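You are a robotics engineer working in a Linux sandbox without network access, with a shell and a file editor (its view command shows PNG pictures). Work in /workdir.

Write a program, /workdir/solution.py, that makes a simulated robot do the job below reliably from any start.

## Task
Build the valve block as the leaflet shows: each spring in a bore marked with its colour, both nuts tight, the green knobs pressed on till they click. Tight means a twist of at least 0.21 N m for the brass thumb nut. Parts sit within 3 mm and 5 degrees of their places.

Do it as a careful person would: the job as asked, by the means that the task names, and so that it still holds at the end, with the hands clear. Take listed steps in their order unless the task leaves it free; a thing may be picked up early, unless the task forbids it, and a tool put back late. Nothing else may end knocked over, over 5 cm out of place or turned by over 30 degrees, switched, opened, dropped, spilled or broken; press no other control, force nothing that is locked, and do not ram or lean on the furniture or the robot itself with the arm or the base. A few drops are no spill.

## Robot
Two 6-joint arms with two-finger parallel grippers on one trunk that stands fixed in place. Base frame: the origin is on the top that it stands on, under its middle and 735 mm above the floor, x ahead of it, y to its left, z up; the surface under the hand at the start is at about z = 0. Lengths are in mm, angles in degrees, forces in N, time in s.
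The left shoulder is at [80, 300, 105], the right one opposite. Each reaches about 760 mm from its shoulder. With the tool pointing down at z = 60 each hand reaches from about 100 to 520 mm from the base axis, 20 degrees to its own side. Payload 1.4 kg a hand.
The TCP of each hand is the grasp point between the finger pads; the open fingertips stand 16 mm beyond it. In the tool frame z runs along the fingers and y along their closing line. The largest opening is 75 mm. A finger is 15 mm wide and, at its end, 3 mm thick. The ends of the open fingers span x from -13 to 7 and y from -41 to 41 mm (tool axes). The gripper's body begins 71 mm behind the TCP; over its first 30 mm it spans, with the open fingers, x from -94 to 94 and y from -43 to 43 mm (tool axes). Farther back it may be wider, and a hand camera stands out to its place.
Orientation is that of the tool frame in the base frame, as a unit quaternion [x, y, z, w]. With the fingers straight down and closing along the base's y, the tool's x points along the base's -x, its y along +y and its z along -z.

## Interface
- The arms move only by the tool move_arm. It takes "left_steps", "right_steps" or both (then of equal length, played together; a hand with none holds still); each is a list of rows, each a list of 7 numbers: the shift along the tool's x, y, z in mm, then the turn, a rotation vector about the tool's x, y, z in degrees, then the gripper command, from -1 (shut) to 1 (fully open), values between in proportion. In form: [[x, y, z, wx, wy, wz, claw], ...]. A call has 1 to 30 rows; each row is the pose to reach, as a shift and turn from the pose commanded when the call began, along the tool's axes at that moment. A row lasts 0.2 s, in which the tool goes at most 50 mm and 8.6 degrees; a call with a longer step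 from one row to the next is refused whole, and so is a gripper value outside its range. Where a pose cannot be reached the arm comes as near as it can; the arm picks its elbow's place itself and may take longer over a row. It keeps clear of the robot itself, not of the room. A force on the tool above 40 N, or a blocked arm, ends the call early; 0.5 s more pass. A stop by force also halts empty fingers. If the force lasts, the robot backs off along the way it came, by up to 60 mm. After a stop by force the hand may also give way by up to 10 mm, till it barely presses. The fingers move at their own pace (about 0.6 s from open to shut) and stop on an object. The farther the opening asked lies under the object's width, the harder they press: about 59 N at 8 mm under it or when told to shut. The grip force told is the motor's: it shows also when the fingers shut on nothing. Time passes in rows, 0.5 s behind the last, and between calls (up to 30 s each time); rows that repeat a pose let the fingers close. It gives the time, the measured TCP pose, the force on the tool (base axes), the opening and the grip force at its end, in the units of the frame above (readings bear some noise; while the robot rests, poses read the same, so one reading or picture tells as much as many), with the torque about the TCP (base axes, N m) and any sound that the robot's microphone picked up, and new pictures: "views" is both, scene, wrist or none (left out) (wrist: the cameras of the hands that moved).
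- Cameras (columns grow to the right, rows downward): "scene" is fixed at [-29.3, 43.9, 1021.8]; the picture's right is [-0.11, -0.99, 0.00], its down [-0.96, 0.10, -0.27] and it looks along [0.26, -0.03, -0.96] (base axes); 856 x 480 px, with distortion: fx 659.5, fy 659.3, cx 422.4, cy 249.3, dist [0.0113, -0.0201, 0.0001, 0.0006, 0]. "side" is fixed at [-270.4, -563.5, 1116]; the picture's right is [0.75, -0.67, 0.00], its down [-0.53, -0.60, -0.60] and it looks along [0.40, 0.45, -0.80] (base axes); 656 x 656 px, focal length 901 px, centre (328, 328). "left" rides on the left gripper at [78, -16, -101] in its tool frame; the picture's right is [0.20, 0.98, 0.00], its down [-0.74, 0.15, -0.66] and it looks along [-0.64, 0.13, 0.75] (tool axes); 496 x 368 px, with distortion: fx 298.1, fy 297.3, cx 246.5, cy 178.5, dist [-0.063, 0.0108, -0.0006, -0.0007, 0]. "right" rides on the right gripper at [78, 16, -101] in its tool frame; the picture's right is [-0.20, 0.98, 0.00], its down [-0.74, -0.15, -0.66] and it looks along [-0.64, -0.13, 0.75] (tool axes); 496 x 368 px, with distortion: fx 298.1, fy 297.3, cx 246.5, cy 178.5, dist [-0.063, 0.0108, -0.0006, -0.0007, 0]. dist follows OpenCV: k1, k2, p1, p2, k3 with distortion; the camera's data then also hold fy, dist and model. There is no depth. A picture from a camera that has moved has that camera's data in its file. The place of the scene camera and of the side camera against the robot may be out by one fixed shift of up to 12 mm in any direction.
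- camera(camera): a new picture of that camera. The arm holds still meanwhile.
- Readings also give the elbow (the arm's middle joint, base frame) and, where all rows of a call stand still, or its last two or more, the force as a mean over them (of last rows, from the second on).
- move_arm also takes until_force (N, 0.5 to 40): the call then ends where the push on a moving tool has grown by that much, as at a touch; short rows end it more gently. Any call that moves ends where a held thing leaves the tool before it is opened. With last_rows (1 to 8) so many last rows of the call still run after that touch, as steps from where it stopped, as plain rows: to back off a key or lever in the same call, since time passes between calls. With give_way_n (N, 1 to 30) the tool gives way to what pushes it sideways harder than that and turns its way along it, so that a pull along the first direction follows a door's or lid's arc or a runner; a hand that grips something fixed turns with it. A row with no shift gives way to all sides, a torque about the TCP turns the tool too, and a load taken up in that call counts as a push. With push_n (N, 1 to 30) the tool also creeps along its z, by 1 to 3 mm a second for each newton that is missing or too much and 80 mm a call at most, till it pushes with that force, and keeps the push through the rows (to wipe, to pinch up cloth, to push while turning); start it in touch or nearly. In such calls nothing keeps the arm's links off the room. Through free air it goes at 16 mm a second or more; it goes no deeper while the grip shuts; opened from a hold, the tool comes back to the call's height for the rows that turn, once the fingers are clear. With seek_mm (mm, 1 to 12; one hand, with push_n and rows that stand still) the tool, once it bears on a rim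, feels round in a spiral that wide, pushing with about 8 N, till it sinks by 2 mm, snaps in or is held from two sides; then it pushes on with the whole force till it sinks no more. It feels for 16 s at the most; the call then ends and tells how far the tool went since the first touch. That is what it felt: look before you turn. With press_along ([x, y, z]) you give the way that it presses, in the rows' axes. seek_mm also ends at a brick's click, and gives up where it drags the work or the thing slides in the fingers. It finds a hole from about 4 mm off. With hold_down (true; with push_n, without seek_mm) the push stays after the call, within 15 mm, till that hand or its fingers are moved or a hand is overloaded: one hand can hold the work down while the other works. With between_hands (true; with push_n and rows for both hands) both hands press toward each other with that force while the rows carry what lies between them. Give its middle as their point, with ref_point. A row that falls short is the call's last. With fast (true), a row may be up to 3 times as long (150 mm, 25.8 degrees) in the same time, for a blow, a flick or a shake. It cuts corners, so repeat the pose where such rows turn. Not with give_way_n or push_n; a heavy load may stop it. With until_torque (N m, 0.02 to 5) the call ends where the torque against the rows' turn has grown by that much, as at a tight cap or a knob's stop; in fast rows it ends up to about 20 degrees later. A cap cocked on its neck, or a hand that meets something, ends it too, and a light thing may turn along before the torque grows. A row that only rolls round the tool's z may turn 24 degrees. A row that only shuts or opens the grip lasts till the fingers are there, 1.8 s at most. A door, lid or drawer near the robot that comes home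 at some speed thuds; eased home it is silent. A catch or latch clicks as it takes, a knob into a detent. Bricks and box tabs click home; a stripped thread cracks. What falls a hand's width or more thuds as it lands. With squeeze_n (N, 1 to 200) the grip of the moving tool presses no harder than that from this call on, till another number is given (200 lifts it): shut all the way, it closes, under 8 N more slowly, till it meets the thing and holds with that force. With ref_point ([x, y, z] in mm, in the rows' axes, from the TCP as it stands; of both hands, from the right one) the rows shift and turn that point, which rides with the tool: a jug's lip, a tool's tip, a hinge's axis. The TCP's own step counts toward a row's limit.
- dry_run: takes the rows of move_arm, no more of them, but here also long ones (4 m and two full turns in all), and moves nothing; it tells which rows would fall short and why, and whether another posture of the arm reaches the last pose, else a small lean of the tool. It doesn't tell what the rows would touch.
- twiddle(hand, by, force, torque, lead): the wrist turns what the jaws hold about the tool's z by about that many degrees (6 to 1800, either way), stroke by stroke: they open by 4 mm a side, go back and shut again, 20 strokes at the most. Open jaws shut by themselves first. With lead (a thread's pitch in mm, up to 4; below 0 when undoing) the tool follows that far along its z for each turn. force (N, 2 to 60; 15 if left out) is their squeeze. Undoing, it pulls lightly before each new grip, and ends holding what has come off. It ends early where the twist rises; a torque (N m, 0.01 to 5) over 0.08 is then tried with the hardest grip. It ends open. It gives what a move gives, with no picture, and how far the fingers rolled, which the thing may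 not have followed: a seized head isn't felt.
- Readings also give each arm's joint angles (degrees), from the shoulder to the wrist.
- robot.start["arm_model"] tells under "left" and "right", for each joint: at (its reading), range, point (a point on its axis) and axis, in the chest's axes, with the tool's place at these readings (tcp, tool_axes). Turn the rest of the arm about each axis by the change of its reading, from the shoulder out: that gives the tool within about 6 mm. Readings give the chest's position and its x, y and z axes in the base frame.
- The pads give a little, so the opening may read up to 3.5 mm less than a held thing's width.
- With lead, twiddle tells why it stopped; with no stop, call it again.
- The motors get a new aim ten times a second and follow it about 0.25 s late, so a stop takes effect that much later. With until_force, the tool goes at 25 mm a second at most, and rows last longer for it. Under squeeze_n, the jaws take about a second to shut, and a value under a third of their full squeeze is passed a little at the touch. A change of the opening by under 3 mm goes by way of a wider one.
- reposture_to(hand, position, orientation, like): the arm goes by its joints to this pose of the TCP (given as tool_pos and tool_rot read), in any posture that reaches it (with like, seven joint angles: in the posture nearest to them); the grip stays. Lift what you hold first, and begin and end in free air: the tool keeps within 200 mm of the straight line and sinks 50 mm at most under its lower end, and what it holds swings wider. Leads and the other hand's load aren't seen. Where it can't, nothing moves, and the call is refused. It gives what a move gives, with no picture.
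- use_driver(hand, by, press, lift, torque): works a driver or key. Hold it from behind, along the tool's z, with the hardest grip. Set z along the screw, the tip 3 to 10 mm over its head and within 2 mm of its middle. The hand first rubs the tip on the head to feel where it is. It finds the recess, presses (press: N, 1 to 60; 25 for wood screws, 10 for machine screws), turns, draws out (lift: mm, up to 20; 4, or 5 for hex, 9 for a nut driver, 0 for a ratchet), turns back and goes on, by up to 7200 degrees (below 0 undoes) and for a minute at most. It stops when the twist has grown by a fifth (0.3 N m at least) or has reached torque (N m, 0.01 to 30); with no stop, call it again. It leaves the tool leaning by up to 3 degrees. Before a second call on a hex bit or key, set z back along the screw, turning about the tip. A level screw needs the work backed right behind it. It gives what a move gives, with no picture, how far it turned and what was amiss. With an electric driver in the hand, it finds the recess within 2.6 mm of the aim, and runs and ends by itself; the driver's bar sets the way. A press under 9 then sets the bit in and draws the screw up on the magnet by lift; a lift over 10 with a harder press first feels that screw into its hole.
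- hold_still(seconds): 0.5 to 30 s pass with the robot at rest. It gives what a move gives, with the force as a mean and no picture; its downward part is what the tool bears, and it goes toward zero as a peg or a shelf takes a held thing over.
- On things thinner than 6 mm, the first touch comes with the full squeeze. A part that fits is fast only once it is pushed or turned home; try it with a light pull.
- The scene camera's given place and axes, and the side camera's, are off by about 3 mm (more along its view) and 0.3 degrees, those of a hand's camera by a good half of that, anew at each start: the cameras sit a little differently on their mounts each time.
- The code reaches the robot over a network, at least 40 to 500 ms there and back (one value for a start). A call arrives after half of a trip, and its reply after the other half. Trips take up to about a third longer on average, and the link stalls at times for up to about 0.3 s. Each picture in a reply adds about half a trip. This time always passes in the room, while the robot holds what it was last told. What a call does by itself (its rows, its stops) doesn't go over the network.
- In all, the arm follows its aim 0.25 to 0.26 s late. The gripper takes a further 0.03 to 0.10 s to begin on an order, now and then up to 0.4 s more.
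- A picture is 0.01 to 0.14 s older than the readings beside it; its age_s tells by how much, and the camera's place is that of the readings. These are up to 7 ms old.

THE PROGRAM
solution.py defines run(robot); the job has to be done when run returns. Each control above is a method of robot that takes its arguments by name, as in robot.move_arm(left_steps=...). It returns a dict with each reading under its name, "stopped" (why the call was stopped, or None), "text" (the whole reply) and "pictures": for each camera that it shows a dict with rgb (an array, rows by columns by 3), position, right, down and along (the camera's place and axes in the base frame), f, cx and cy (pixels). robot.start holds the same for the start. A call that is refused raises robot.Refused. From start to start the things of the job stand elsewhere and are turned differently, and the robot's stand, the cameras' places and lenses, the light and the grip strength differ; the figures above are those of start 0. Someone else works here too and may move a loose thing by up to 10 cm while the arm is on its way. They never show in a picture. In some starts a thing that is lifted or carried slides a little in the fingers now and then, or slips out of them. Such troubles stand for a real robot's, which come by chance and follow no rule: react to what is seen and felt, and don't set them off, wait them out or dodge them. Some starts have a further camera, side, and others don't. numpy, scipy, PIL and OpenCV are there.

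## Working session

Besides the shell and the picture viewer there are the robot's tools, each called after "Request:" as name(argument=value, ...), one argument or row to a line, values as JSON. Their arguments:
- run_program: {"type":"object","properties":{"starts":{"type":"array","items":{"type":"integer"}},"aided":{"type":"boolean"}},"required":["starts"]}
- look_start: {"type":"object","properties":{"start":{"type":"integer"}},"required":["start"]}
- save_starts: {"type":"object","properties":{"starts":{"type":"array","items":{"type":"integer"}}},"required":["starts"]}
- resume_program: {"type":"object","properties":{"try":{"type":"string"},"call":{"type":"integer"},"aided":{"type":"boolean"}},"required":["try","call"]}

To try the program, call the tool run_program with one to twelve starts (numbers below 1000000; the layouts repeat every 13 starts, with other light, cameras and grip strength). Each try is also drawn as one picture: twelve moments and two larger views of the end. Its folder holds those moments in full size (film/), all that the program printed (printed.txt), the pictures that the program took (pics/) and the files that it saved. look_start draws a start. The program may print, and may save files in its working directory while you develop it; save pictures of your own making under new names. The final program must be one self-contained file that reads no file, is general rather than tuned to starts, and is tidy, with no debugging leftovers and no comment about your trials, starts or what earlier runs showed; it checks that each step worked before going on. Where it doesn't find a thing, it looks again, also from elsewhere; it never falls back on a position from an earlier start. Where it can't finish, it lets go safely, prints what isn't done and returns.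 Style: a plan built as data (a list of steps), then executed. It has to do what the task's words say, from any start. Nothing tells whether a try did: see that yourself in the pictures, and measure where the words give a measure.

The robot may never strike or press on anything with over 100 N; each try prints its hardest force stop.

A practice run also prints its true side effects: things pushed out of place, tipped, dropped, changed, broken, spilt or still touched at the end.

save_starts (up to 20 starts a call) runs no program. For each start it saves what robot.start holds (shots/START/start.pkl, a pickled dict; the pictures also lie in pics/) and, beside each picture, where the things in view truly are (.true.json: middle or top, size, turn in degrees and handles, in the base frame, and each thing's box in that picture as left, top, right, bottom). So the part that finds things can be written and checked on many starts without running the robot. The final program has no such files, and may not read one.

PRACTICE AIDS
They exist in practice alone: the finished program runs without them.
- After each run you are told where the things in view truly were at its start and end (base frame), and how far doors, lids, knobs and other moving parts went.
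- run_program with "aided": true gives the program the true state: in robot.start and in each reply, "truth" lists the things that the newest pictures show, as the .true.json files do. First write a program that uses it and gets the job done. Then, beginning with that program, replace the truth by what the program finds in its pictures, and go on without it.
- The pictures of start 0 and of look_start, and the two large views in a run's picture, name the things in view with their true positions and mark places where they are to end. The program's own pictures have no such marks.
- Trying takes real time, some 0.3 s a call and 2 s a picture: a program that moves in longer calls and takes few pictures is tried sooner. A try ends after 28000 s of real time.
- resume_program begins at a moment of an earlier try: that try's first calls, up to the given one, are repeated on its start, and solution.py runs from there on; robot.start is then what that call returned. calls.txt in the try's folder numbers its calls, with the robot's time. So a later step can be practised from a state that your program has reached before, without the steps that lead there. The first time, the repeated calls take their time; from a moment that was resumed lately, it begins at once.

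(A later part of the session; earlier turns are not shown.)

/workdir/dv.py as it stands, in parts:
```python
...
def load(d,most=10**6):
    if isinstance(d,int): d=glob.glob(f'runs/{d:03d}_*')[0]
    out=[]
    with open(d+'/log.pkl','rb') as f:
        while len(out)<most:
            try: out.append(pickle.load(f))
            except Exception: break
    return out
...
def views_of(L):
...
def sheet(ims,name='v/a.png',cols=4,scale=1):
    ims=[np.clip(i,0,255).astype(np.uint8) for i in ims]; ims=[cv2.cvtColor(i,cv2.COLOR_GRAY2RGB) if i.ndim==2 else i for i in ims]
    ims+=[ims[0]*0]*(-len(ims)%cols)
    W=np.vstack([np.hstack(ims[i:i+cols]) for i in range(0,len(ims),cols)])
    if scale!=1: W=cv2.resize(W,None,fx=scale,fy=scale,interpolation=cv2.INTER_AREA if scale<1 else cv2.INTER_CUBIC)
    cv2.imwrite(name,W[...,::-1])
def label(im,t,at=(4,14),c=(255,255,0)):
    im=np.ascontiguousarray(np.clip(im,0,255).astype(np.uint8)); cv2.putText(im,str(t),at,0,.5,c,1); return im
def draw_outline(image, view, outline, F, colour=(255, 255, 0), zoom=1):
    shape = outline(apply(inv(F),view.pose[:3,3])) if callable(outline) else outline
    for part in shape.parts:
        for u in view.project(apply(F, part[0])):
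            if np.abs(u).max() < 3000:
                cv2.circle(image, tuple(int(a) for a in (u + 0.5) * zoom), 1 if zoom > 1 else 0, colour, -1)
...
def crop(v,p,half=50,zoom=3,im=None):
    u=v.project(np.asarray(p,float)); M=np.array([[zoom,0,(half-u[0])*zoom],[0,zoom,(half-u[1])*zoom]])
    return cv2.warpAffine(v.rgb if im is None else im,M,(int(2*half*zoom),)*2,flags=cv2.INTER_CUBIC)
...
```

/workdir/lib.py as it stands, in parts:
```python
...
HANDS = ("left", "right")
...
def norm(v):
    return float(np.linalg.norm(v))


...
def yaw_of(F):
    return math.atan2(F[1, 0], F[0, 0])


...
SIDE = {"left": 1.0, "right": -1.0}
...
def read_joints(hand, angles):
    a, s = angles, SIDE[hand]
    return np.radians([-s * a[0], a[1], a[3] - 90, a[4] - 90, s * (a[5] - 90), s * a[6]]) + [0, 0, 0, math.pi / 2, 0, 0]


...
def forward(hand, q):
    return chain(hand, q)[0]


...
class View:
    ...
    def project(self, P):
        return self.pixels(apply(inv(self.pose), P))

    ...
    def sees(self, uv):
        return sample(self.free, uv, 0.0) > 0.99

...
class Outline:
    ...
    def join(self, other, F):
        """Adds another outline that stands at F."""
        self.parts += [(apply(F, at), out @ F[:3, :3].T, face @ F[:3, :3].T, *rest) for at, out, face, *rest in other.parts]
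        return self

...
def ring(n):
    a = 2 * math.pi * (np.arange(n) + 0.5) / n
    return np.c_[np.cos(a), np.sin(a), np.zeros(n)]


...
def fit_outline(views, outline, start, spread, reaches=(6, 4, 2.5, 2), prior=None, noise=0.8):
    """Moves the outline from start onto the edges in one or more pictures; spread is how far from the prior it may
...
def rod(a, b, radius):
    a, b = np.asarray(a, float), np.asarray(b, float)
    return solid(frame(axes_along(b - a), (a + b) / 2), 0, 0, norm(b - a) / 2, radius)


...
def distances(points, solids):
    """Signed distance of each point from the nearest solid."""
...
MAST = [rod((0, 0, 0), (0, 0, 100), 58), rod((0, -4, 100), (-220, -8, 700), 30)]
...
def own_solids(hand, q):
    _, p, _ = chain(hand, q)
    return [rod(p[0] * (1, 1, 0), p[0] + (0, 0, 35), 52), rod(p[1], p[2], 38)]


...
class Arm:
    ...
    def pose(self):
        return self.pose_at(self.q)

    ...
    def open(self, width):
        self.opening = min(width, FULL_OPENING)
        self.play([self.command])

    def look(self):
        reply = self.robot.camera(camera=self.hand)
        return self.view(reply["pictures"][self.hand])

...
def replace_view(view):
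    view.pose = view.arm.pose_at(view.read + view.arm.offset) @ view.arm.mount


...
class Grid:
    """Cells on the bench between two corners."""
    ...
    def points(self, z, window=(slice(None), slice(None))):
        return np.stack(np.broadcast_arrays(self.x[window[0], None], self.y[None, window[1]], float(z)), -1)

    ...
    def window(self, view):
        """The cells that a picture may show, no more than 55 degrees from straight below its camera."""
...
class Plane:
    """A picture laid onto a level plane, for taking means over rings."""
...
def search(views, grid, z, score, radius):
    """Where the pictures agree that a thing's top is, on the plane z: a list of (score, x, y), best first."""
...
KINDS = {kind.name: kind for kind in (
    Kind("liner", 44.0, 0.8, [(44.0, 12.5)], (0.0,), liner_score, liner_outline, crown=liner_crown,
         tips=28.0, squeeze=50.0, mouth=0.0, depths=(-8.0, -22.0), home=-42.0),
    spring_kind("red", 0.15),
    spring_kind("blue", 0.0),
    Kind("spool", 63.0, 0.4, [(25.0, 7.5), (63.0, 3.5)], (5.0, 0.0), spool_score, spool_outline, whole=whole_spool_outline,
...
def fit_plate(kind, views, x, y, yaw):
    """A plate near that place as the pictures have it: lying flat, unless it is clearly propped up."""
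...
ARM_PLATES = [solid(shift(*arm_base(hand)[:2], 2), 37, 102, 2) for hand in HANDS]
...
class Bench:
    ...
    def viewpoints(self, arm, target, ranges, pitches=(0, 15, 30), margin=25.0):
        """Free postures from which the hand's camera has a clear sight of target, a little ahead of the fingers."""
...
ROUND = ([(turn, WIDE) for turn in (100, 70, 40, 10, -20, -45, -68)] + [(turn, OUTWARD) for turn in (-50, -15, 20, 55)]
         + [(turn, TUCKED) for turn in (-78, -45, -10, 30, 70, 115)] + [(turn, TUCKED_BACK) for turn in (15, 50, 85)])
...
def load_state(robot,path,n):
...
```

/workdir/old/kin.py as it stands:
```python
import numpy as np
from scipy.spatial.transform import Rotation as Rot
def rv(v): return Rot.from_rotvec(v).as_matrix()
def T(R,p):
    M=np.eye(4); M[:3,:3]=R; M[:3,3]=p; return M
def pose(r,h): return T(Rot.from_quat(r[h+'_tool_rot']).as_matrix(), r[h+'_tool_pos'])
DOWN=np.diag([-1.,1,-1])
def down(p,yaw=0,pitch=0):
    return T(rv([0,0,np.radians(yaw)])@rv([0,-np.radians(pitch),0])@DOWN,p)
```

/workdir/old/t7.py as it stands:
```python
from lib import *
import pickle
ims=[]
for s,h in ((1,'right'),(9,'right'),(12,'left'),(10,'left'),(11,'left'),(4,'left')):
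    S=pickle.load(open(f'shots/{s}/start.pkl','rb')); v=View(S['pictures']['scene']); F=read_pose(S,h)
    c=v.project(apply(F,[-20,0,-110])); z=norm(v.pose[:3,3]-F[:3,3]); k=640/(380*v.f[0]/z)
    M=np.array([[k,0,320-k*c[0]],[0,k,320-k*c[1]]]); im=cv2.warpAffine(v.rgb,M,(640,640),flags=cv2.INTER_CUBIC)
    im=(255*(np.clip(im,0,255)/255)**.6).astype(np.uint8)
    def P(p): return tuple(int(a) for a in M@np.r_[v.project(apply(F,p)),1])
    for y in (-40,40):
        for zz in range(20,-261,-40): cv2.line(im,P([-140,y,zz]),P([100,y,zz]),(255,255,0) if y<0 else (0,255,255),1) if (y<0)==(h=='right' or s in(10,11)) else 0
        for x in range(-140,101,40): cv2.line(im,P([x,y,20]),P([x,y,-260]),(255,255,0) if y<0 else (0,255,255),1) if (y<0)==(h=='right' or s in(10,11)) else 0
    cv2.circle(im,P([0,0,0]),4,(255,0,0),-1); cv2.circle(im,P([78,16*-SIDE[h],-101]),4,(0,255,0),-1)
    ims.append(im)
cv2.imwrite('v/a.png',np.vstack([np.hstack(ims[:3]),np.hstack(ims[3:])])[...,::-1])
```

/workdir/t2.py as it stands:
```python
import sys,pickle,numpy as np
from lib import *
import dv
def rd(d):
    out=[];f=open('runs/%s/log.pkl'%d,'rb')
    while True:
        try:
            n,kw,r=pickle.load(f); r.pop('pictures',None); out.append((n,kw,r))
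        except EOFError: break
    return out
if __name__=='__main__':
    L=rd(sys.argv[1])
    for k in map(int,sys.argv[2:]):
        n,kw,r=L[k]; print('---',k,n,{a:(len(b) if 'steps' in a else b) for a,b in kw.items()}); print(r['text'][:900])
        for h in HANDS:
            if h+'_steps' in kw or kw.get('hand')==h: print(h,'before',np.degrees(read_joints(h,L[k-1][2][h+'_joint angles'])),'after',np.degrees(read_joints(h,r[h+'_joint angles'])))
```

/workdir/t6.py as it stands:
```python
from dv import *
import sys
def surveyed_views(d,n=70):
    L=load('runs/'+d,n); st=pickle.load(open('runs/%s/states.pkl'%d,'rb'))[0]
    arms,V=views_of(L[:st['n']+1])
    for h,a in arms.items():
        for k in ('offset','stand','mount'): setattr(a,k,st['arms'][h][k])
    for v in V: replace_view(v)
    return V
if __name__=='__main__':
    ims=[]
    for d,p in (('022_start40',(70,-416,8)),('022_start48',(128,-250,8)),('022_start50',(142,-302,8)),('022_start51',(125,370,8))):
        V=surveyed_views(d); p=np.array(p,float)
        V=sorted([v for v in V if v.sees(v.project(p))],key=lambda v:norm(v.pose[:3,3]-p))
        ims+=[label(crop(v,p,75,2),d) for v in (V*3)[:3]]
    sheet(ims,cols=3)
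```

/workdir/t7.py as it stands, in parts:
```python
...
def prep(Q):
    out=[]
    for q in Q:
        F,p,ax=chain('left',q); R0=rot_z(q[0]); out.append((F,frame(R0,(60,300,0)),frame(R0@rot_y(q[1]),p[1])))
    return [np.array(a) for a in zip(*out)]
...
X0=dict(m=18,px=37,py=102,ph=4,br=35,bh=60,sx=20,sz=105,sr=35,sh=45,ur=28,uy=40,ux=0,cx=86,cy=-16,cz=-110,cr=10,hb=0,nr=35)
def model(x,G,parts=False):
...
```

View /workdir/v/a.png

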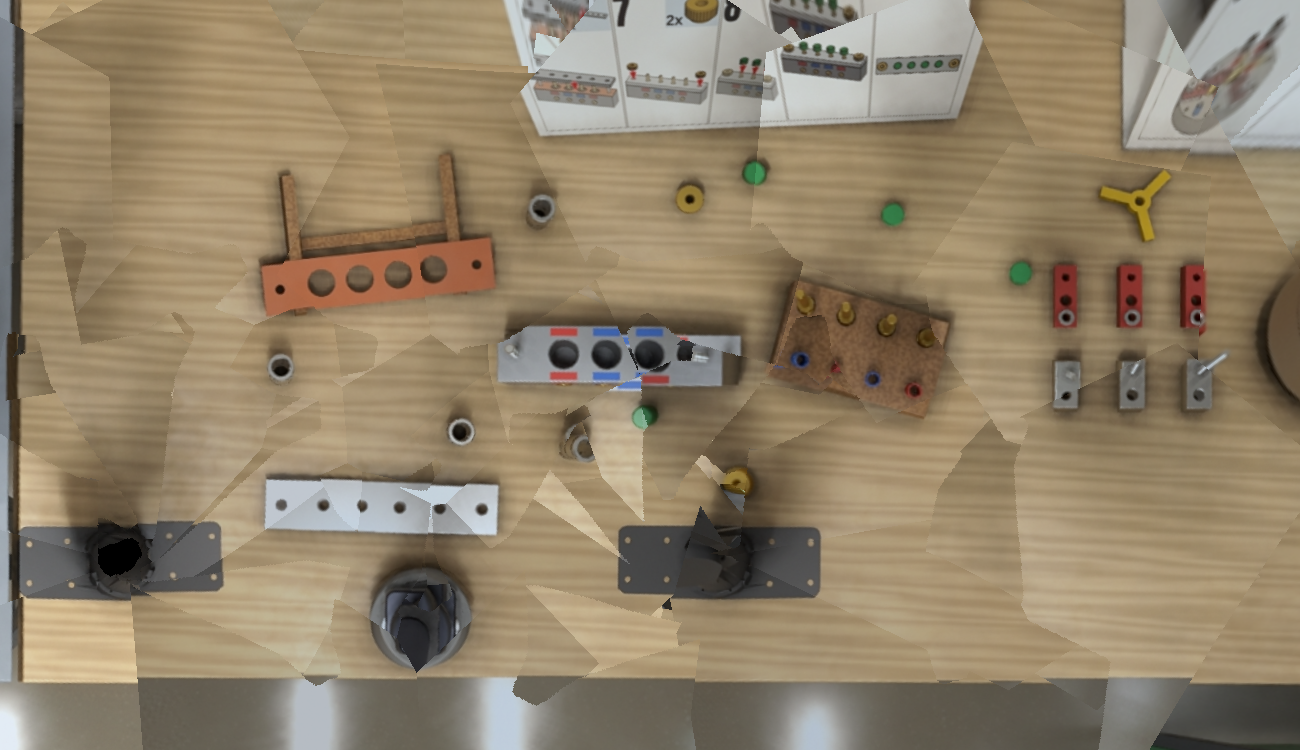

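```bash
cd /workdir && cat > t9.py <<'E'
from t6 import *
ims=[]
for d,p in (('022_start44',(138,-318,14)),('022_start45',(178,-222,14)),('022_start43',(160,-196,14))):
    V=surveyed_views(d); p=np.array(p,float); k=KINDS['nut']; g=Grid(p[:2]-40,p[:2]+40,2.)
    for v in V:
        if v.sees(v.project(p)) and (v.pose[2,3]*1.43>np.abs(v.pose[:2,3]-p[:2])).all():
            pl=Plane(v,g,g.window(v),16.); 
            if min(pl.seen.shape)<10: continue
            s=k.look(pl); seen=cv2.erode(pl.seen,np.ones((11,11)))>.99
            ims.append(label(crop(v,p,45,2),'%s %s%d %.2f %d'%(d[-2:],v.arm.hand[0],v.n,(s*seen).max(),seen[20,20] if min(seen.shape)>20 else -1)))
sheet(ims,cols=7)
E
python3 t9.py
```

```text
(no output)
```

View /workdir/v/a.png

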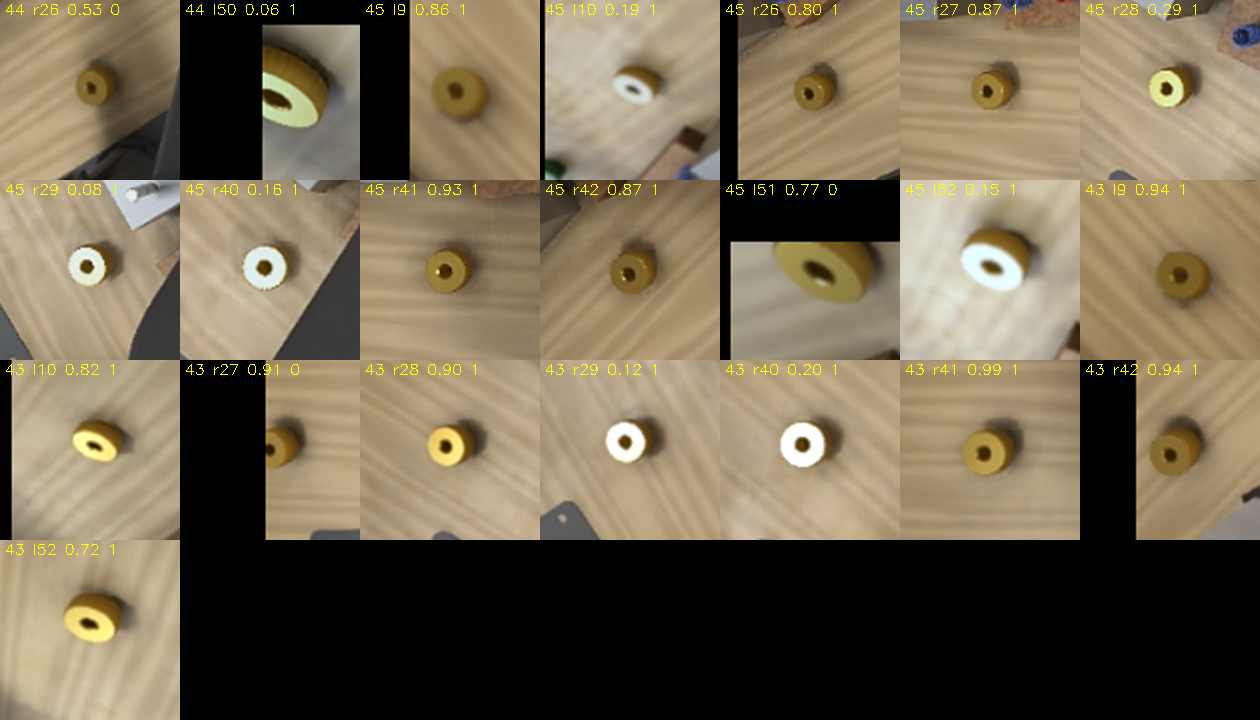

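```bash
cd /workdir && cat > t10.py <<'E'
from t6 import *
V=surveyed_views('022_start44'); arm={v.arm.hand:v.arm for v in V}; proto={h:[v for v in V if v.arm.hand==h][0] for h in HANDS}
g=Grid((-130,-100),(620,900),10.)
def cover(h,q):
    a=arm[h]; v=copy.copy(proto[h]); v.pose=forward(h,q)@a.mount; P=g.points(15.).reshape(-1,3); e=v.pose[:3,3]
    ok=(np.abs(P[:,:2]-e[:2])<1.43*e[2]).all(1)
    for d in ring(6)*12: ok&=v.sees(v.project(P+d))
    S=[rod((60,300,0),(60,300,140),45),own_solids(h,q)[1]]+MAST; idx=np.flatnonzero(ok)
    for t in np.linspace(0.03,.75,14): ok[idx]&=distances(P[idx]+(e-P[idx])*t,S)>3
    return ok.reshape(g.shape)
def show(C):
    im=np.zeros(g.shape+(3,),np.uint8); pal=np.array([(255,0,0),(255,140,0),(255,255,0),(0,200,0),(0,130,0)],np.uint8); im=pal[np.minimum(C,4)]
    im[(distances(g.points(3.).reshape(-1,3),MAST+ARM_PLATES)<8).reshape(g.shape)]=0
    im=cv2.resize(np.ascontiguousarray(im[::-1,::-1]),None,fx=6,fy=6,interpolation=cv2.INTER_NEAREST); return im
def Q(turn,rest,h='left'):
    s=SIDE[h]; return np.radians(np.array([turn,*rest])*(s,1,1,1,s,s))
if __name__=='__main__':
    C=sum(cover('left',Q(*p)).astype(int) for p in ROUND); ims=[show(C)]
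    inner=(np.linalg.norm(g.points(0.)-(60,300,0),axis=2)<480)&(g.points(0.)[...,0]>-60)&(g.points(0.)[...,1]>0)&(distances(g.points(3.).reshape(-1,3),MAST+ARM_PLATES)>8).reshape(g.shape)
    cands=[(t,(a,b,c,d,e)) for t in range(-80,121,20) for a,b,c in ((-34,26,82),(-20,10,84),(-8,2,84)) for d,e in ((-36,105),(36,-105),(-10,105),(10,-105),(-20,115),(20,-115),(0,0),(15,105),(-15,-105),(0,60),(0,-60))]
    cov=[cover('left',Q(*p)) for p in cands]
    for k in range(4):
        gain=[((c&inner)*np.array([4,2,1,0])[np.minimum(C,3)]).sum() for c in cov]; i=int(np.argmax(gain)); print(cands[i],gain[i]); C=C+cov[i]; print([(int(((C==n)&inner).sum())) for n in range(3)])
    ims.append(show(C)); sheet(ims,cols=2)
E
python3 t10.py
```

```text
(0, (-20, 10, 84, 15, 105)) 324
[0, 0, 83]
(120, (-8, 2, 84, -10, 105)) 75
[0, 0, 8]
(-60, (-20, 10, 84, 15, 105)) 6
[0, 0, 2]
(60, (-20, 10, 84, 36, -105)) 2
[0, 0, 0]
```

View /workdir/v/a.png

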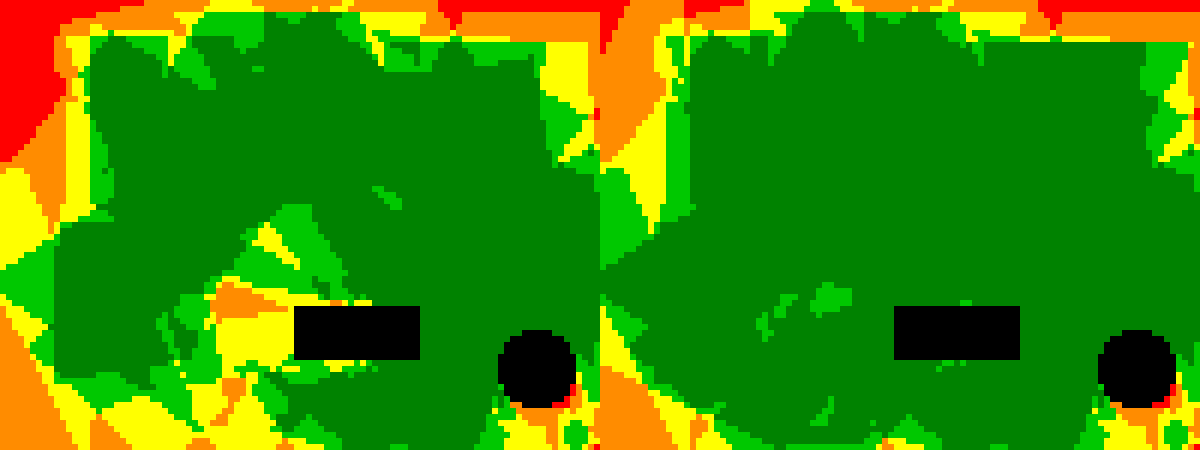

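```bash
cd /workdir && sed -n '2,5p;38,70p' runs/022_start42/printed.txt | cut -c1-170; python3 t2.py 022_start42 89 90 | grep "^---\|left_tool_pos\|left_width\|time\|stopped"; sed -n '272,300p' runs/022_start46/printed.txt | cut -c1-170;  python3 t2.py 022_start46 517 518 519 | grep "^---\|right_tool_pos\|right_width\|time\|stopped"
```

```text
  left True [ 0.32  0.73 -0.25 -0.27 -1.67  2.4 ] [ 0.17  4.95 -4.66] [ 0.1  -1.46  0.  ]
  right True [ 0.15  0.45 -0.25 -0.95 -0.93  0.64] [-3.41  2.88 -1.41] [ 0.22 -1.05  0.  ]
  liner (358,-166,0 0.94) (240,326,0 0.87) (150,168,0 0.83) (478,-142,0 0.73) (212,-598,0 0.40) (218,-534,0 0.37)
  red spring (336,-358,20 0.95) (340,-278,20 0.94)
  peck [ -0.23   0.52 -22.  ] [ -0.06   0.15 -22.58] [0.7, -3.3, 0.8]
  body 1.0 268 [ 0.12 -0.16 -0.25] [-0.05  0.01  0.1 ]
  height liner 1.0 24 [-0.05  0.03  0.5 ]
Step(action='put in', kind='liner', x=np.float64(19.0)) call 86 t 315.6 281.2
  pick liner left merit 0.83 score 0.83 [150. 168.   0.] tilt 8 yaw -60 gape 43 call 86
  sight liner 0.82 76 [ 0.62 -0.31  0.07] [0.05 0.03 0.  ]
  width 23.6 55.3 [0.14 0.17 0.99]
put in the liner: the liner slipped out of the left hand
## TROUBLE call 91 liner 19.0: the liner slipped out of the left hand
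## stopped stopped in row 1 (left hand): the held thing left the tool; the commanded pose is now the measured one call 92
put in the liner: the left arm was stopped: stopped in row 1 (left hand): the held thing left the tool; the commanded pose is now the measured one
## TROUBLE call 93 liner 19.0: the left arm was stopped: stopped in row 1 (left hand): the held thing left the tool; the commanded pose is now the measured one
body [259.59 -99.1   50.  ] 90.01 ['red', 'blue', 'blue', 'red'] call 142
  left True [ 0.32  0.73 -0.25 -0.27 -1.67  2.4 ] [ 0.17  4.95 -4.66] [ 0.1  -1.46  0.  ]
  right True [ 0.15  0.45 -0.25 -0.95 -0.93  0.64] [-3.41  2.88 -1.41] [ 0.22 -1.05  0.  ]
  liner (152,168,0 0.81) (478,-140,0 0.62)
  red spring (340,-278,20 0.95) (338,-358,20 0.95)
  blue spring (340,-238,20 0.95) (338,-318,20 0.93)
  spool (390,-320,5 0.92) (392,-280,5 0.92) (394,-240,5 0.91) (390,-360,5 0.90) (382,-604,0 0.23)
  gasket (333,104,13 1.00)
  cover (320,188,16 1.00)
  nut (166,-352,0 0.82) (248,-350,0 0.68)
  knob (128,-158,0 0.97) (436,-16,0 0.96) (446,-64,0 0.95) (342,-436,0 0.95)
## stock 4 2 2 5 1 1 2 4
Step(action='put in', kind='liner', x=np.float64(19.0)) call 142 t 421.8 502.1
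  pick liner left merit 0.83 score 0.81 [152. 168.   0.] tilt 8 yaw -60 gape 43 call 142
  sight liner 0.8 74 [ 1.19 -0.9   0.06] [0.03 0.01 0.  ]
  width 23.9 55.4 [-0.45  0.04  0.03]
  grip 0.73 59 [-0.59  0.02 -0.25] [ 0.01 -0.09  0.  ] w 23.9 | slid 0.75 61 [-0.85  0.06  0.17] -0.2
  grip 0.76 62 [ 0.95 -0.2   0.58] [-0.05 -0.33 -0.  ] w 23.9 | slid 0.84 69 [-0.29 -0.03  3.31] 0.1
  body 0.97 226 [ 0.35 -0.4   0.31] [-0.05 -0.15 -0.  ]
  grip 0.72 59 [-0.06 -0.02  0.08] [-0.01 -0.04 -0.  ] w 23.9 | slid 0.77 63 [-1.26  0.1   2.66] 0.3
  body 0.98 223 [-0.26 -0.45  0.28] [-0.05 -0.15 -0.08]
--- 89 move_arm {'left_steps': 3, 'views': 'none'}
time: 324.8
left_tool_pos: [155.9, 166.1, 47.1]
left_width: 42.6
--- 90 move_arm {'left_steps': 1, 'views': 'none', 'squeeze_n': 50.0}
time: 326.5
left_tool_pos: [155.9, 166.3, 47.2]
left_width: 23.6
  over miss [ 1.05  0.01 -1.12] -0.33
  peck [-2.3  0.  24. ] [-2.68  0.41 24.66] [0.0, 0.9, 0.1]
  peck [-2.68  0.41 20.  ] [-2.68  0.64 22.89] [-0.3, 1.6, 4.5]
  body 0.66 94 [ 1.32 -0.11 -0.7 ] [0.12 0.08 0.1 ]
  height nut 0.8 44 [-0.19 -0.42 -0.03]
  swing right 0 [  87.71 -147.71] call 431
  body 0.7 114 [ 0.65  1.1  -0.82] [0.14 0.25 0.13]
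## stopped stopped in row 21 (right hand): the held thing left the tool; the commanded pose is now the measured one call 518
screw on the nut: the right arm was stopped: stopped in row 21 (right hand): the held thing left the tool; the commanded pose is now the measured one
## TROUBLE call 519 nut 100.0: the right arm was stopped: stopped in row 21 (right hand): the held thing left the tool; the commanded pose is now the measured one
body [260.07 -49.91  50.  ] 89.93 ['red', 'blue', 'blue', 'red'] call 568
  left True [ 0.24 -0.18 -0.    1.16 -0.61 -1.3 ] [ 6.08 -0.84 -3.71] [-0.01 -0.67 -0.  ]
  right True [-0.22 -0.12 -0.28  4.04  0.13 -0.98] [16.38  0.33 -5.68] [ 0.22 -0.47  0.  ]
  liner (220,-550,0 0.41)
  red spring 
  blue spring 
  spool (392,-562,0 0.24)
  gasket 
  cover 
  nut 
  knob (348,24,0 0.97) (440,-148,0 0.96) (130,-178,0 0.96) (190,-220,0 0.96)
## stock 5 2 2 5 1 1 2 4
Step(action='screw on', kind='nut', x=100.0) call 568 t 1556.2 1639.8
  body 0.65 273 [-0.69 -0.72 -0.05] [-0.18 -0.12  0.2 ]
  height nut 0.57 63 [-0.07 -0.09 -6.51]
  swing right 0 [  87.71 -147.71] call 571
  body 0.69 106 [ 0.44  0.97 -0.65] [0.12 0.19 0.08]
   twist 2 0.34 0.28 
   twist 3 0.37 0.37 
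--- 517 move_arm {'right_steps': 1, 'views': 'none'}
time: 1454.8
right_tool_pos: [250.9, 66.8, 92.7]
right_width: 26.0
--- 518 move_arm {'right_steps': 21, 'views': 'none', 'squeeze_n': 25.0}
time: 1460.8
right_tool_pos: [270.2, 76.0, 88.2]
right_width: 0.0
stopped in row 21 (right hand): the held thing left the tool; the commanded pose is now the measured one
--- 519 reposture_to {'hand': 'right', 'position': [270.19999999999993, 76.0, 88.19999999999996], 'orientation': [-0.2837467585970868, 0.9563633719021958, 0.0390794315772466, 0.05770334389884541]}
time: 1462.0
right_tool_pos: [270.3, 75.3, 88.2]
right_width: 0.0
```

```bash
cd /workdir && cat > t11.py <<'E'
from t6 import *
def later_views(d,a,b):
    L=load('runs/'+d,b+1); st=pickle.load(open('runs/%s/states.pkl'%d,'rb'))[0]
    arms,V=views_of(L[:1]+L[a:b+1])
    for h,x in arms.items():
        for k in ('offset','stand','mount'): setattr(x,k,st['arms'][h][k])
    for v in V: replace_view(v); v.n+=a-1
    return V,L
if __name__=='__main__':
    V,L=later_views('022_start49',142,190); ims=[]
    for t in L[165][2]['truth'][:3]: print(t)
    for p in ((155,275,12),(424,601,12)):
        p=np.array(p,float); W=sorted([v for v in V if v.sees(v.project(p)) and v.arm.hand=='left'],key=lambda v:norm(v.pose[:3,3]-p))
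        ims+=[label(crop(v,p,50,2.5),v.n) for v in (W*5)[:5]]
    sheet(ims,cols=5)
E
python3 t11.py
```

```text
{'name': 'valve liner', 'centre': [155.0, 275.0, 12.0], 'size': [25.0, 25.0, 44.0], 'yaw': -112.0, 'tilt': 90, 'foot_top_z': [-3.0, 27.0]}
{'name': 'valve spring', 'centre': [192.0, 28.0, 29.0], 'size': [14.0, 14.0, 18.0], 'yaw': -70.0, 'tilt': 0, 'foot_top_z': [20.0, 38.0]}
{'name': 'valve spool', 'centre': [227.0, 84.0, 37.0], 'size': [15.0, 15.0, 63.0], 'yaw': -70.0, 'tilt': 0, 'foot_top_z': [5.0, 68.0]}
```

View /workdir/v/a.png

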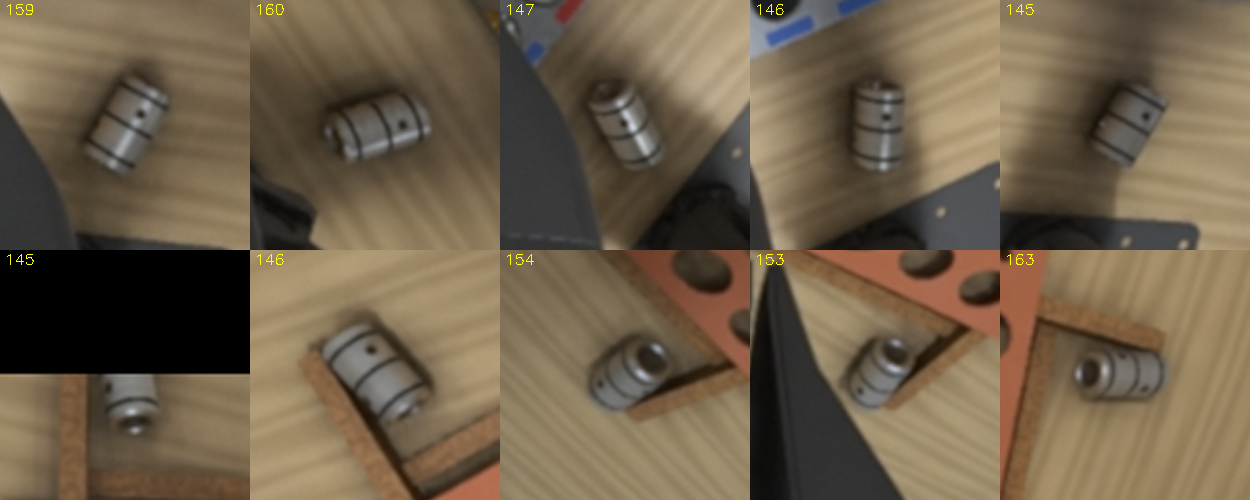

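```bash
cd /workdir
python3 - <<'E'
import re,glob
for f in sorted(glob.glob('/workdir/runs/022_*/printed.txt')):
    kind=None; pecks=0; out=[]
    for l in open(f):
        if l.startswith('Step'):
            if kind: out.append('%s%d'%(kind[0] if 'spool' not in kind else 'S',pecks))
            kind=re.search("kind='([^']*)",l).group(1); pecks=0
        if 'over miss' in l: pecks+=1
        m=re.match(r'  grip ([\d.]+) (\d+) .* slid ([\d.]+) (\d+) (.*)',l)
        if m and (int(m.group(4))>1.25*int(m.group(2))+4 or float(m.group(1))<0.45): print('   ',f[-19:-12],kind,l.strip()[:150])
    print(f[-19:-12],' '.join(out))
E
```

```text
    start39 spool grip 0.53 23 [0.61 0.02 0.22] [ 0.01 -0.08 -0.  ] w 6.7 | slid 0.79 34 [-0.7  -0.05  1.5 ] -0.8
start39 l0 l1 l1 l1 l1 r1 b1 b1 r1 S1 S1 S1 S1 g1 c1 n1 n1 k1 k1 k1 k0
    start40 nut grip 0.67 22 [-0.56  0.03  0.02] [ 0.    0.07 -0.  ] w 26.4 | slid 0.97 34 [-2.84  0.13  2.82] -1.1
    start40 knob grip 0.53 16 [0.17 0.3  0.28] [ 0.01 -0.01 -0.  ] w 20.3 | slid 1.0 32 [-2.28  0.    4.89] 0.6
start40 l1 l1 l1 l1 r1 b1 b1 r1 S1 S1 S1 S1 g1 c1 n1 n1 k1 k1 k1 k0 k0 k0
    start42 red spring grip 0.38 8 [0.13 0.16 0.16] [ 0.01 -0.01 -0.  ] w 12.3 | slid 0.82 18 [-1.6   0.29  2.95] -0.2
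start42 l1 l1 l0 l1 l1 r1 b1 b1 r1 S1 S1 S1 S1 g3 c1 n1 n2 k1 k1 k1
    start43 spool grip 0.3 12 [-0.56 -0.08 -0.13] [-0.02 -0.02  0.  ] w 6.9 | slid 0.6 28 [2.75 0.02 8.15] 1.3
    start43 spool grip 0.62 31 [0.54 0.22 0.17] [ 0.01 -0.03 -0.  ] w 6.9 | slid 0.89 51 [-1.48  0.1   9.67] -3.8
start43 l1 l1 l1 l0 l1 r1 b1 b1 r1 S1 S1 S1 S1 g1 c1 n1 n1 k1 k1 k1
start44 l1 l1 l1 l1 r1 b1 b1 r1 S1 S1 S1 S1 g1 c1 n1 n0 n0 n0
start45 l1 l1 l0 l1 l2 r1 b1 b1 r1 S1 S1 S1 S1 g1 c1 n2 n1 k1 k1 k1
    start46 spool grip 0.49 19 [ 0.06 -0.03 -0.01] [ 0.  0. -0.] w 6.7 | slid 0.76 31 [-2.02 -0.1   0.5 ] -2.5
start46 l1 l1 l1 l1 r1 b1 b1 r1 S1 S1 S1 S1 g3 c1 n1 n10 n0 k1 k1 k1
    start47 spool grip 0.68 27 [-0.72  0.18  0.02] [ 0.03  0.01 -0.  ] w 6.8 | slid 1.0 41 [-2.14  0.05  3.22] 0.5
    start47 nut grip 0.52 17 [-0.45  0.09  0.11] [0.01 0.03 0.  ] w 26.5 | slid 0.95 35 [-3.52  0.04  2.82] -6.5
start47 l0 l1 l2 l1 l1 r1 b1 b1 r1 S1 S1 S1 S1 g1 c1 n1 n1 k1 k2 k1
start48 l1 l1 l1 l1 r1 b1 b1 r1 S1 S1 S1 S1 g0 g0 g0 g1 c1 n1 n1 k1 k1 k1 k0 k0 k0
start49 l0 l1 l1 l0 l0 l0
    start50 nut grip 0.71 25 [-0.28 -0.22  0.05] [-0.02 -0.03  0.  ] w 27.1 | slid 0.95 36 [-1.09 -0.26  0.65] -3.3
start50 l1 l1 l1 l1 r1 b1 b1 r1 S1 S1 S1 S1 g1 c1 n1 n0 n0 n0
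start51 l1 l1 l1 l1 r1 b1 b1 r1 S2 S1 S1 S1 g1 c1 n1 n0 n0 n0
```

```bash
cd /workdir && cat > t12.py <<'E'
from t11 import *
V,L=later_views('022_start48',205,217)
st=[s for s in pickle.load(open('runs/022_start48/states.pkl','rb')) if s['n']<=217][-1]
P=[p[1] for p in st['parts'] if p[0]=='cover'][0]; print(P[:3,3],np.degrees([yaw_of(P),*np.arcsin(P[2,:2])]))
for r in L[200:]:
    for t in r[2].get('truth',[]):
        if 'cover' in t['name'] and 'rest' not in t['name']: T=t
print(T)
k=KINDS['cover']; ims=[]
fit=fit_plate(k,V[-2:],*P[:2,3],yaw_of(P)); print(fit.share,fit.count,fit.pose[:3,3])
f2=fit_outline(V[-2:],k.outline,P,(5,5,5,.05,.05,.05),(7,4,2.5,2)); print(f2.share,f2.count,f2.pose[:3,3])
for v in V[-4:]:
    im=cv2.resize(np.clip(v.rgb,0,255).astype(np.uint8),None,fx=1.25,fy=1.25); draw_outline(im,v,k.outline,fit.pose,zoom=1.25); draw_outline(im,v,k.outline,P,(255,0,255),zoom=1.25); ims.append(label(im,v.n))
sheet(ims,cols=2)
E
python3 t12.py
```

```text
[443.33 287.91  13.3 ] [174.59   4.47 -11.8 ]
{'name': 'valve cover', 'centre': [445.0, 286.0, 20.0], 'size': [232.0, 50.0, 12.0], 'yaw': -6.0, 'tilt': 11, 'foot_top_z': [0.0, 39.0]}
0.3186119873817035 101 [444.88 292.35   9.42]
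0.7587301587301587 239 [443.5  286.59  13.26]
```

View /workdir/v/a.png

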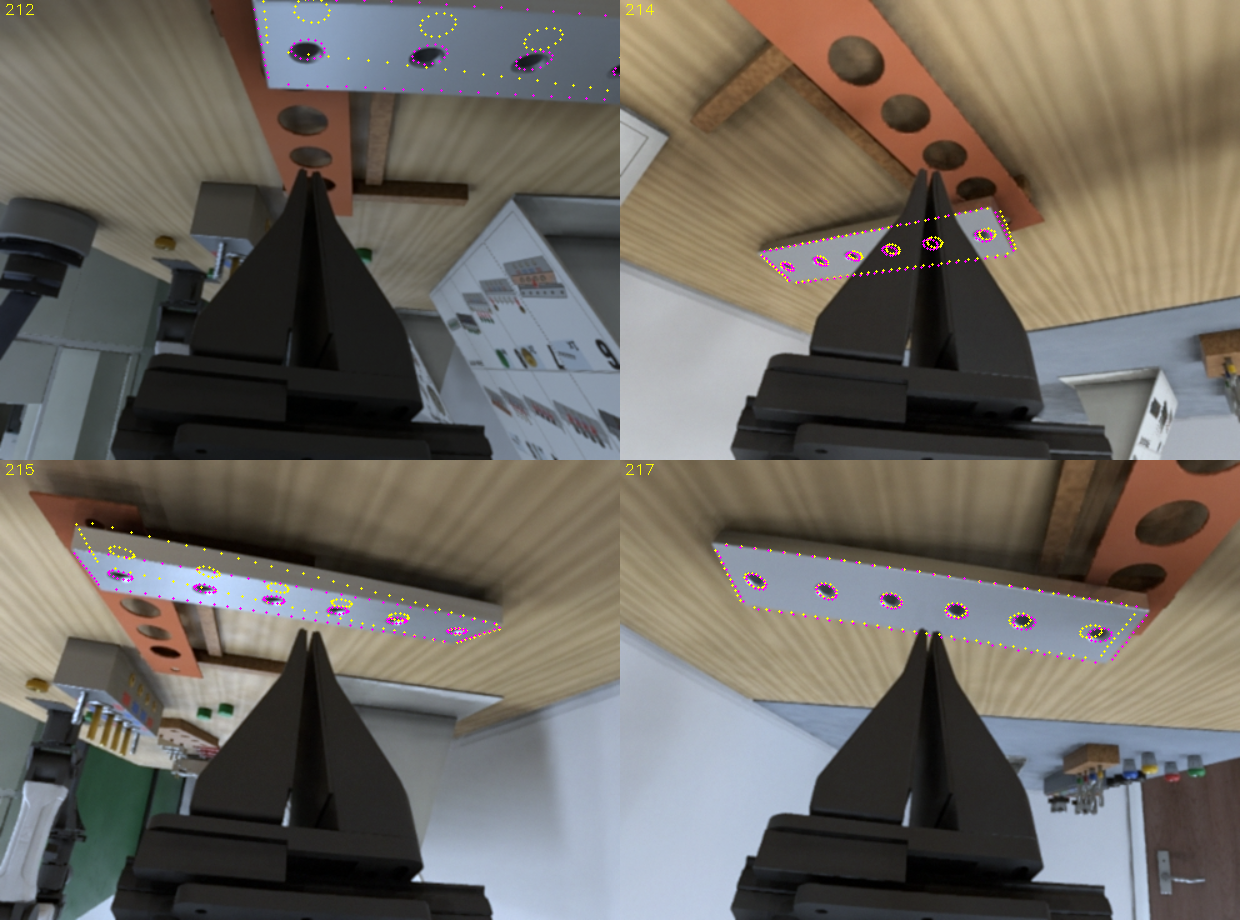

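```bash
cd /workdir && head -5 runs/014_start2/printed.txt; cat > t8.py <<'E'
from t7 import *
import t7
x0=np.array([0,41,109,55,35,60,17,98,55,18,33,27,5,80,-18,-101,20,-5,59.])
def res(z):
    G=prep(Q+np.radians(z[-9:-3])); G[0][:,:3,3]+=z[-3:]
    return np.r_[model(z[:-9],G),0.05*(z[:-9]-x0),0.1*z[-9:]]
s=least_squares(res,np.r_[x0,np.zeros(9)],loss='soft_l1',f_scale=2.,x_scale=10.,max_nfev=15)
print({k:round(float(v),1) for k,v in zip(X0,s.x)},s.x[-9:]); print(np.percentile(res(s.x)[:len(Q)],[0,5,25,50,75,95,100]))
E
time python3 t8.py
```

```text
[state survey call 51 ]
liner -57.0 [0.62 0.53 0.64 0.53]
   right [194.  32.   0.] pitch 0 yaw [90.    0.06]
  sight liner 0.64 62 [-0.15  0.99 -0.08] [-0.03 -0.05  0.  ]
  down miss [ 0.41  0.29 -0.36] [ 0.04 -0.06  0.13]
{'m': -1.9, 'px': 40.3, 'py': 106.9, 'ph': 52.2, 'br': 35.0, 'bh': 60.0, 'sx': 9.3, 'sz': 81.3, 'sr': 53.8, 'sh': 17.1, 'ur': 31.4, 'uy': 21.1, 'ux': 3.4, 'cx': 75.9, 'cy': -16.9, 'cz': -111.3, 'cr': 20.7, 'hb': -2.7, 'nr': 51.6} [  0.76 -12.75   3.09  -0.12   0.04   0.07   0.75   0.11  -9.44]
[-10.77  -4.51  -1.77   0.01   1.58   4.73  12.01]
real	1m26.097s
user	1m23.209s
sys	0m4.218s
```

```bash
cd /workdir && cat > t8.py <<'E'
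from t7 import *
from t2 import rd
x=np.array([-1.9,41.2,109,54.6,35,60,17,97.8,54.8,17.8,33.4,27.5,5.4,79.6,-18.2,-101,20.1,-5.1,59.3])
for d in ('022_start40','022_start43','022_start50','022_start51'):
    L=rd(d); st=pickle.load(open('runs/%s/states.pkl'%d,'rb'))[0]
    for n,(name,kw,r) in enumerate(L):
        if name=='move_arm' and "robot's body" in r['text']:
            h='left' if 'left_steps' in kw else 'right'; m=np.array([SIDE[h],1,1,1,SIDE[h],SIDE[h]])
            q=read_joints(h,r[h+'_joint angles']); a=st['arms'][h]
            G=prep([q*m,(q+a['offset'])*m]); print(d,n,h,'blocked' if r['stopped'] else 'short',np.degrees(a['offset']).round(1),a['stand'][:3,3],model(x,G),model(x,G,True)[:2],r[h+'_width'])
E
python3 t8.py
```

```text
022_start40 524 right short [-0.4  0.4 -0.9  2.   1.7 -1.4] [ 6.01 -3.26 -4.87] [4.31 6.04] (array([0, 0]), array([0, 0])) 39.9
022_start40 574 right short [-0.4  0.4 -0.9  2.   1.7 -1.4] [ 6.01 -3.26 -4.87] [1.39 3.3 ] (array([0, 0]), array([0, 0])) 39.5
022_start40 624 right short [-0.4  0.4 -0.9  2.   1.7 -1.4] [ 6.01 -3.26 -4.87] [1.34 4.51] (array([0, 0]), array([0, 0])) 40.1
022_start40 674 right short [-0.4  0.4 -0.9  2.   1.7 -1.4] [ 6.01 -3.26 -4.87] [0.56 3.25] (array([0, 0]), array([0, 0])) 40.0
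022_start43 100 left short [-0.2  0.3 -0.3  0.5  0.6 -0.8] [ 2.65  0.31 -2.76] [-1.72 -1.99] (array([0, 0]), array([2, 2])) 42.9
022_start50 380 right blocked [ 0.4  0.2  0.2 -0.5 -1.3 -3.4] [ 0.91 -1.2  -3.29] [7.78 7.43] (array([0, 0]), array([2, 2])) 44.8
022_start50 430 right blocked [ 0.4  0.2  0.2 -0.5 -1.3 -3.4] [ 0.91 -1.2  -3.29] [4.22 4.05] (array([0, 0]), array([2, 2])) 45.2
022_start50 480 right blocked [ 0.4  0.2  0.2 -0.5 -1.3 -3.4] [ 0.91 -1.2  -3.29] [3.74 2.94] (array([0, 0]), array([2, 2])) 44.8
022_start50 530 right blocked [ 0.4  0.2  0.2 -0.5 -1.3 -3.4] [ 0.91 -1.2  -3.29] [9.53 9.37] (array([0, 0]), array([2, 2])) 44.6
022_start51 348 left short [ 0.1  0.8 -0.2 -4.7  1.   7. ] [-18.76  -0.54  -1.99] [ 0.88 11.08] (array([0, 0]), array([2, 2])) 44.7
022_start51 397 left blocked [ 0.1  0.8 -0.2 -4.7  1.   7. ] [-18.76  -0.54  -1.99] [ 1.19 10.69] (array([0, 0]), array([2, 2])) 44.5
022_start51 446 left blocked [ 0.1  0.8 -0.2 -4.7  1.   7. ] [-18.76  -0.54  -1.99] [ 1.58 18.11] (array([0, 0]), array([2, 2])) 45.0
022_start51 496 left blocked [ 0.1  0.8 -0.2 -4.7  1.   7. ] [-18.76  -0.54  -1.99] [ 6.44 24.67] (array([0, 0]), array([2, 2])) 45.1
```

```bash
cd /workdir && cat ed.py; grep -h "False\|^body" runs/022_*/printed.txt | grep -B1 False | head -20; grep -c False runs/022_*/printed.txt; cat > t13.py <<'E'
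from t6 import *
job=load_state(None,'runs/022_start49/states.pkl',54); b=job.bench; arm=b.arms['right']
for r in (210,300,400,480,560):
    print(r,len(b.viewpoints(arm,b.body.pose[:3,3],(r,),(0,15,30),40.)),len(b.viewpoints(arm,b.body.pose[:3,3],(r,),(45,60),40.)))
V=surveyed_views('022_start49'); R=[v for v in V if v.arm.hand=='right']
sheet([label(v.rgb,v.n) for v in R[-8:]],cols=4,scale=.65)
E
python3 t13.py
```

```text
def sub(f,a,b,n=1):
    import glob
    f=glob.glob('src/%s*.py'%f)[0] if len(f)==1 else f
    s=open(f).read(); assert a in s,(f,a); open(f,'w').write(s.replace(a,b,n))
def cut(f,a,b,new):
    import glob
    f=glob.glob('src/%s*.py'%f)[0] if len(f)==1 else f
    s=open(f).read(); i=s.index(a); j=s.index(b,i) if b else len(s); open(f,'w').write(s[:i]+new+s[j:])
body [260.02 299.56  50.  ] 90.3 ['red', 'blue', 'blue', 'red'] call 54
  right False [ 0. -0. -0. -0.  0. -0.] [ 1.13 -0.02 -4.12] [-0.01 -0.61 -0.  ]
body [260.02 299.56  50.  ] 90.3 ['red', 'blue', 'blue', 'red'] call 108
  right False [ 0. -0. -0. -0.  0. -0.] [ 1.13 -0.02 -4.12] [-0.01 -0.61 -0.  ]
body [260.02 299.56  50.  ] 90.3 ['red', 'blue', 'blue', 'red'] call 189
  right False [ 0. -0. -0. -0.  0. -0.] [ 1.13 -0.02 -4.12] [-0.01 -0.61 -0.  ]
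body [260.02 299.56  50.  ] 90.3 ['red', 'blue', 'blue', 'red'] call 242
  right False [ 0. -0. -0. -0.  0. -0.] [ 1.13 -0.02 -4.12] [-0.01 -0.61 -0.  ]
body [260.02 299.56  50.  ] 90.3 ['red', 'blue', 'blue', 'red'] call 295
  right False [ 0. -0. -0. -0.  0. -0.] [ 1.13 -0.02 -4.12] [-0.01 -0.61 -0.  ]
--
body [259.43 398.05  50.  ] 89.8 ['red', 'blue', 'blue', 'red'] call 54
  right False [-0. -0. -0.  0.  0.  0.] [ 2.25  0.15 -7.74] [ 0.08 -1.23 -0.  ]
body [259.43 398.05  50.  ] 89.8 ['red', 'blue', 'blue', 'red'] call 396
  right False [-0. -0. -0.  0.  0.  0.] [ 2.25  0.15 -7.74] [ 0.08 -1.23 -0.  ]
body [259.43 398.05  50.  ] 89.8 ['red', 'blue', 'blue', 'red'] call 445
  right False [-0. -0. -0.  0.  0.  0.] [ 2.25  0.15 -7.74] [ 0.08 -1.23 -0.  ]
body [259.43 398.05  50.  ] 89.8 ['red', 'blue', 'blue', 'red'] call 495
  right False [-0. -0. -0.  0.  0.  0.] [ 2.25  0.15 -7.74] [ 0.08 -1.23 -0.  ]
runs/022_start39/printed.txt:0
runs/022_start40/printed.txt:0
runs/022_start42/printed.txt:0
runs/022_start43/printed.txt:0
runs/022_start44/printed.txt:0
runs/022_start45/printed.txt:0
runs/022_start46/printed.txt:0
runs/022_start47/printed.txt:0
runs/022_start48/printed.txt:0
runs/022_start49/printed.txt:5
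runs/022_start50/printed.txt:0
runs/022_start51/printed.txt:4
210 0 0
300 0 0
400 0 3
480 0 3
560 0 2
```

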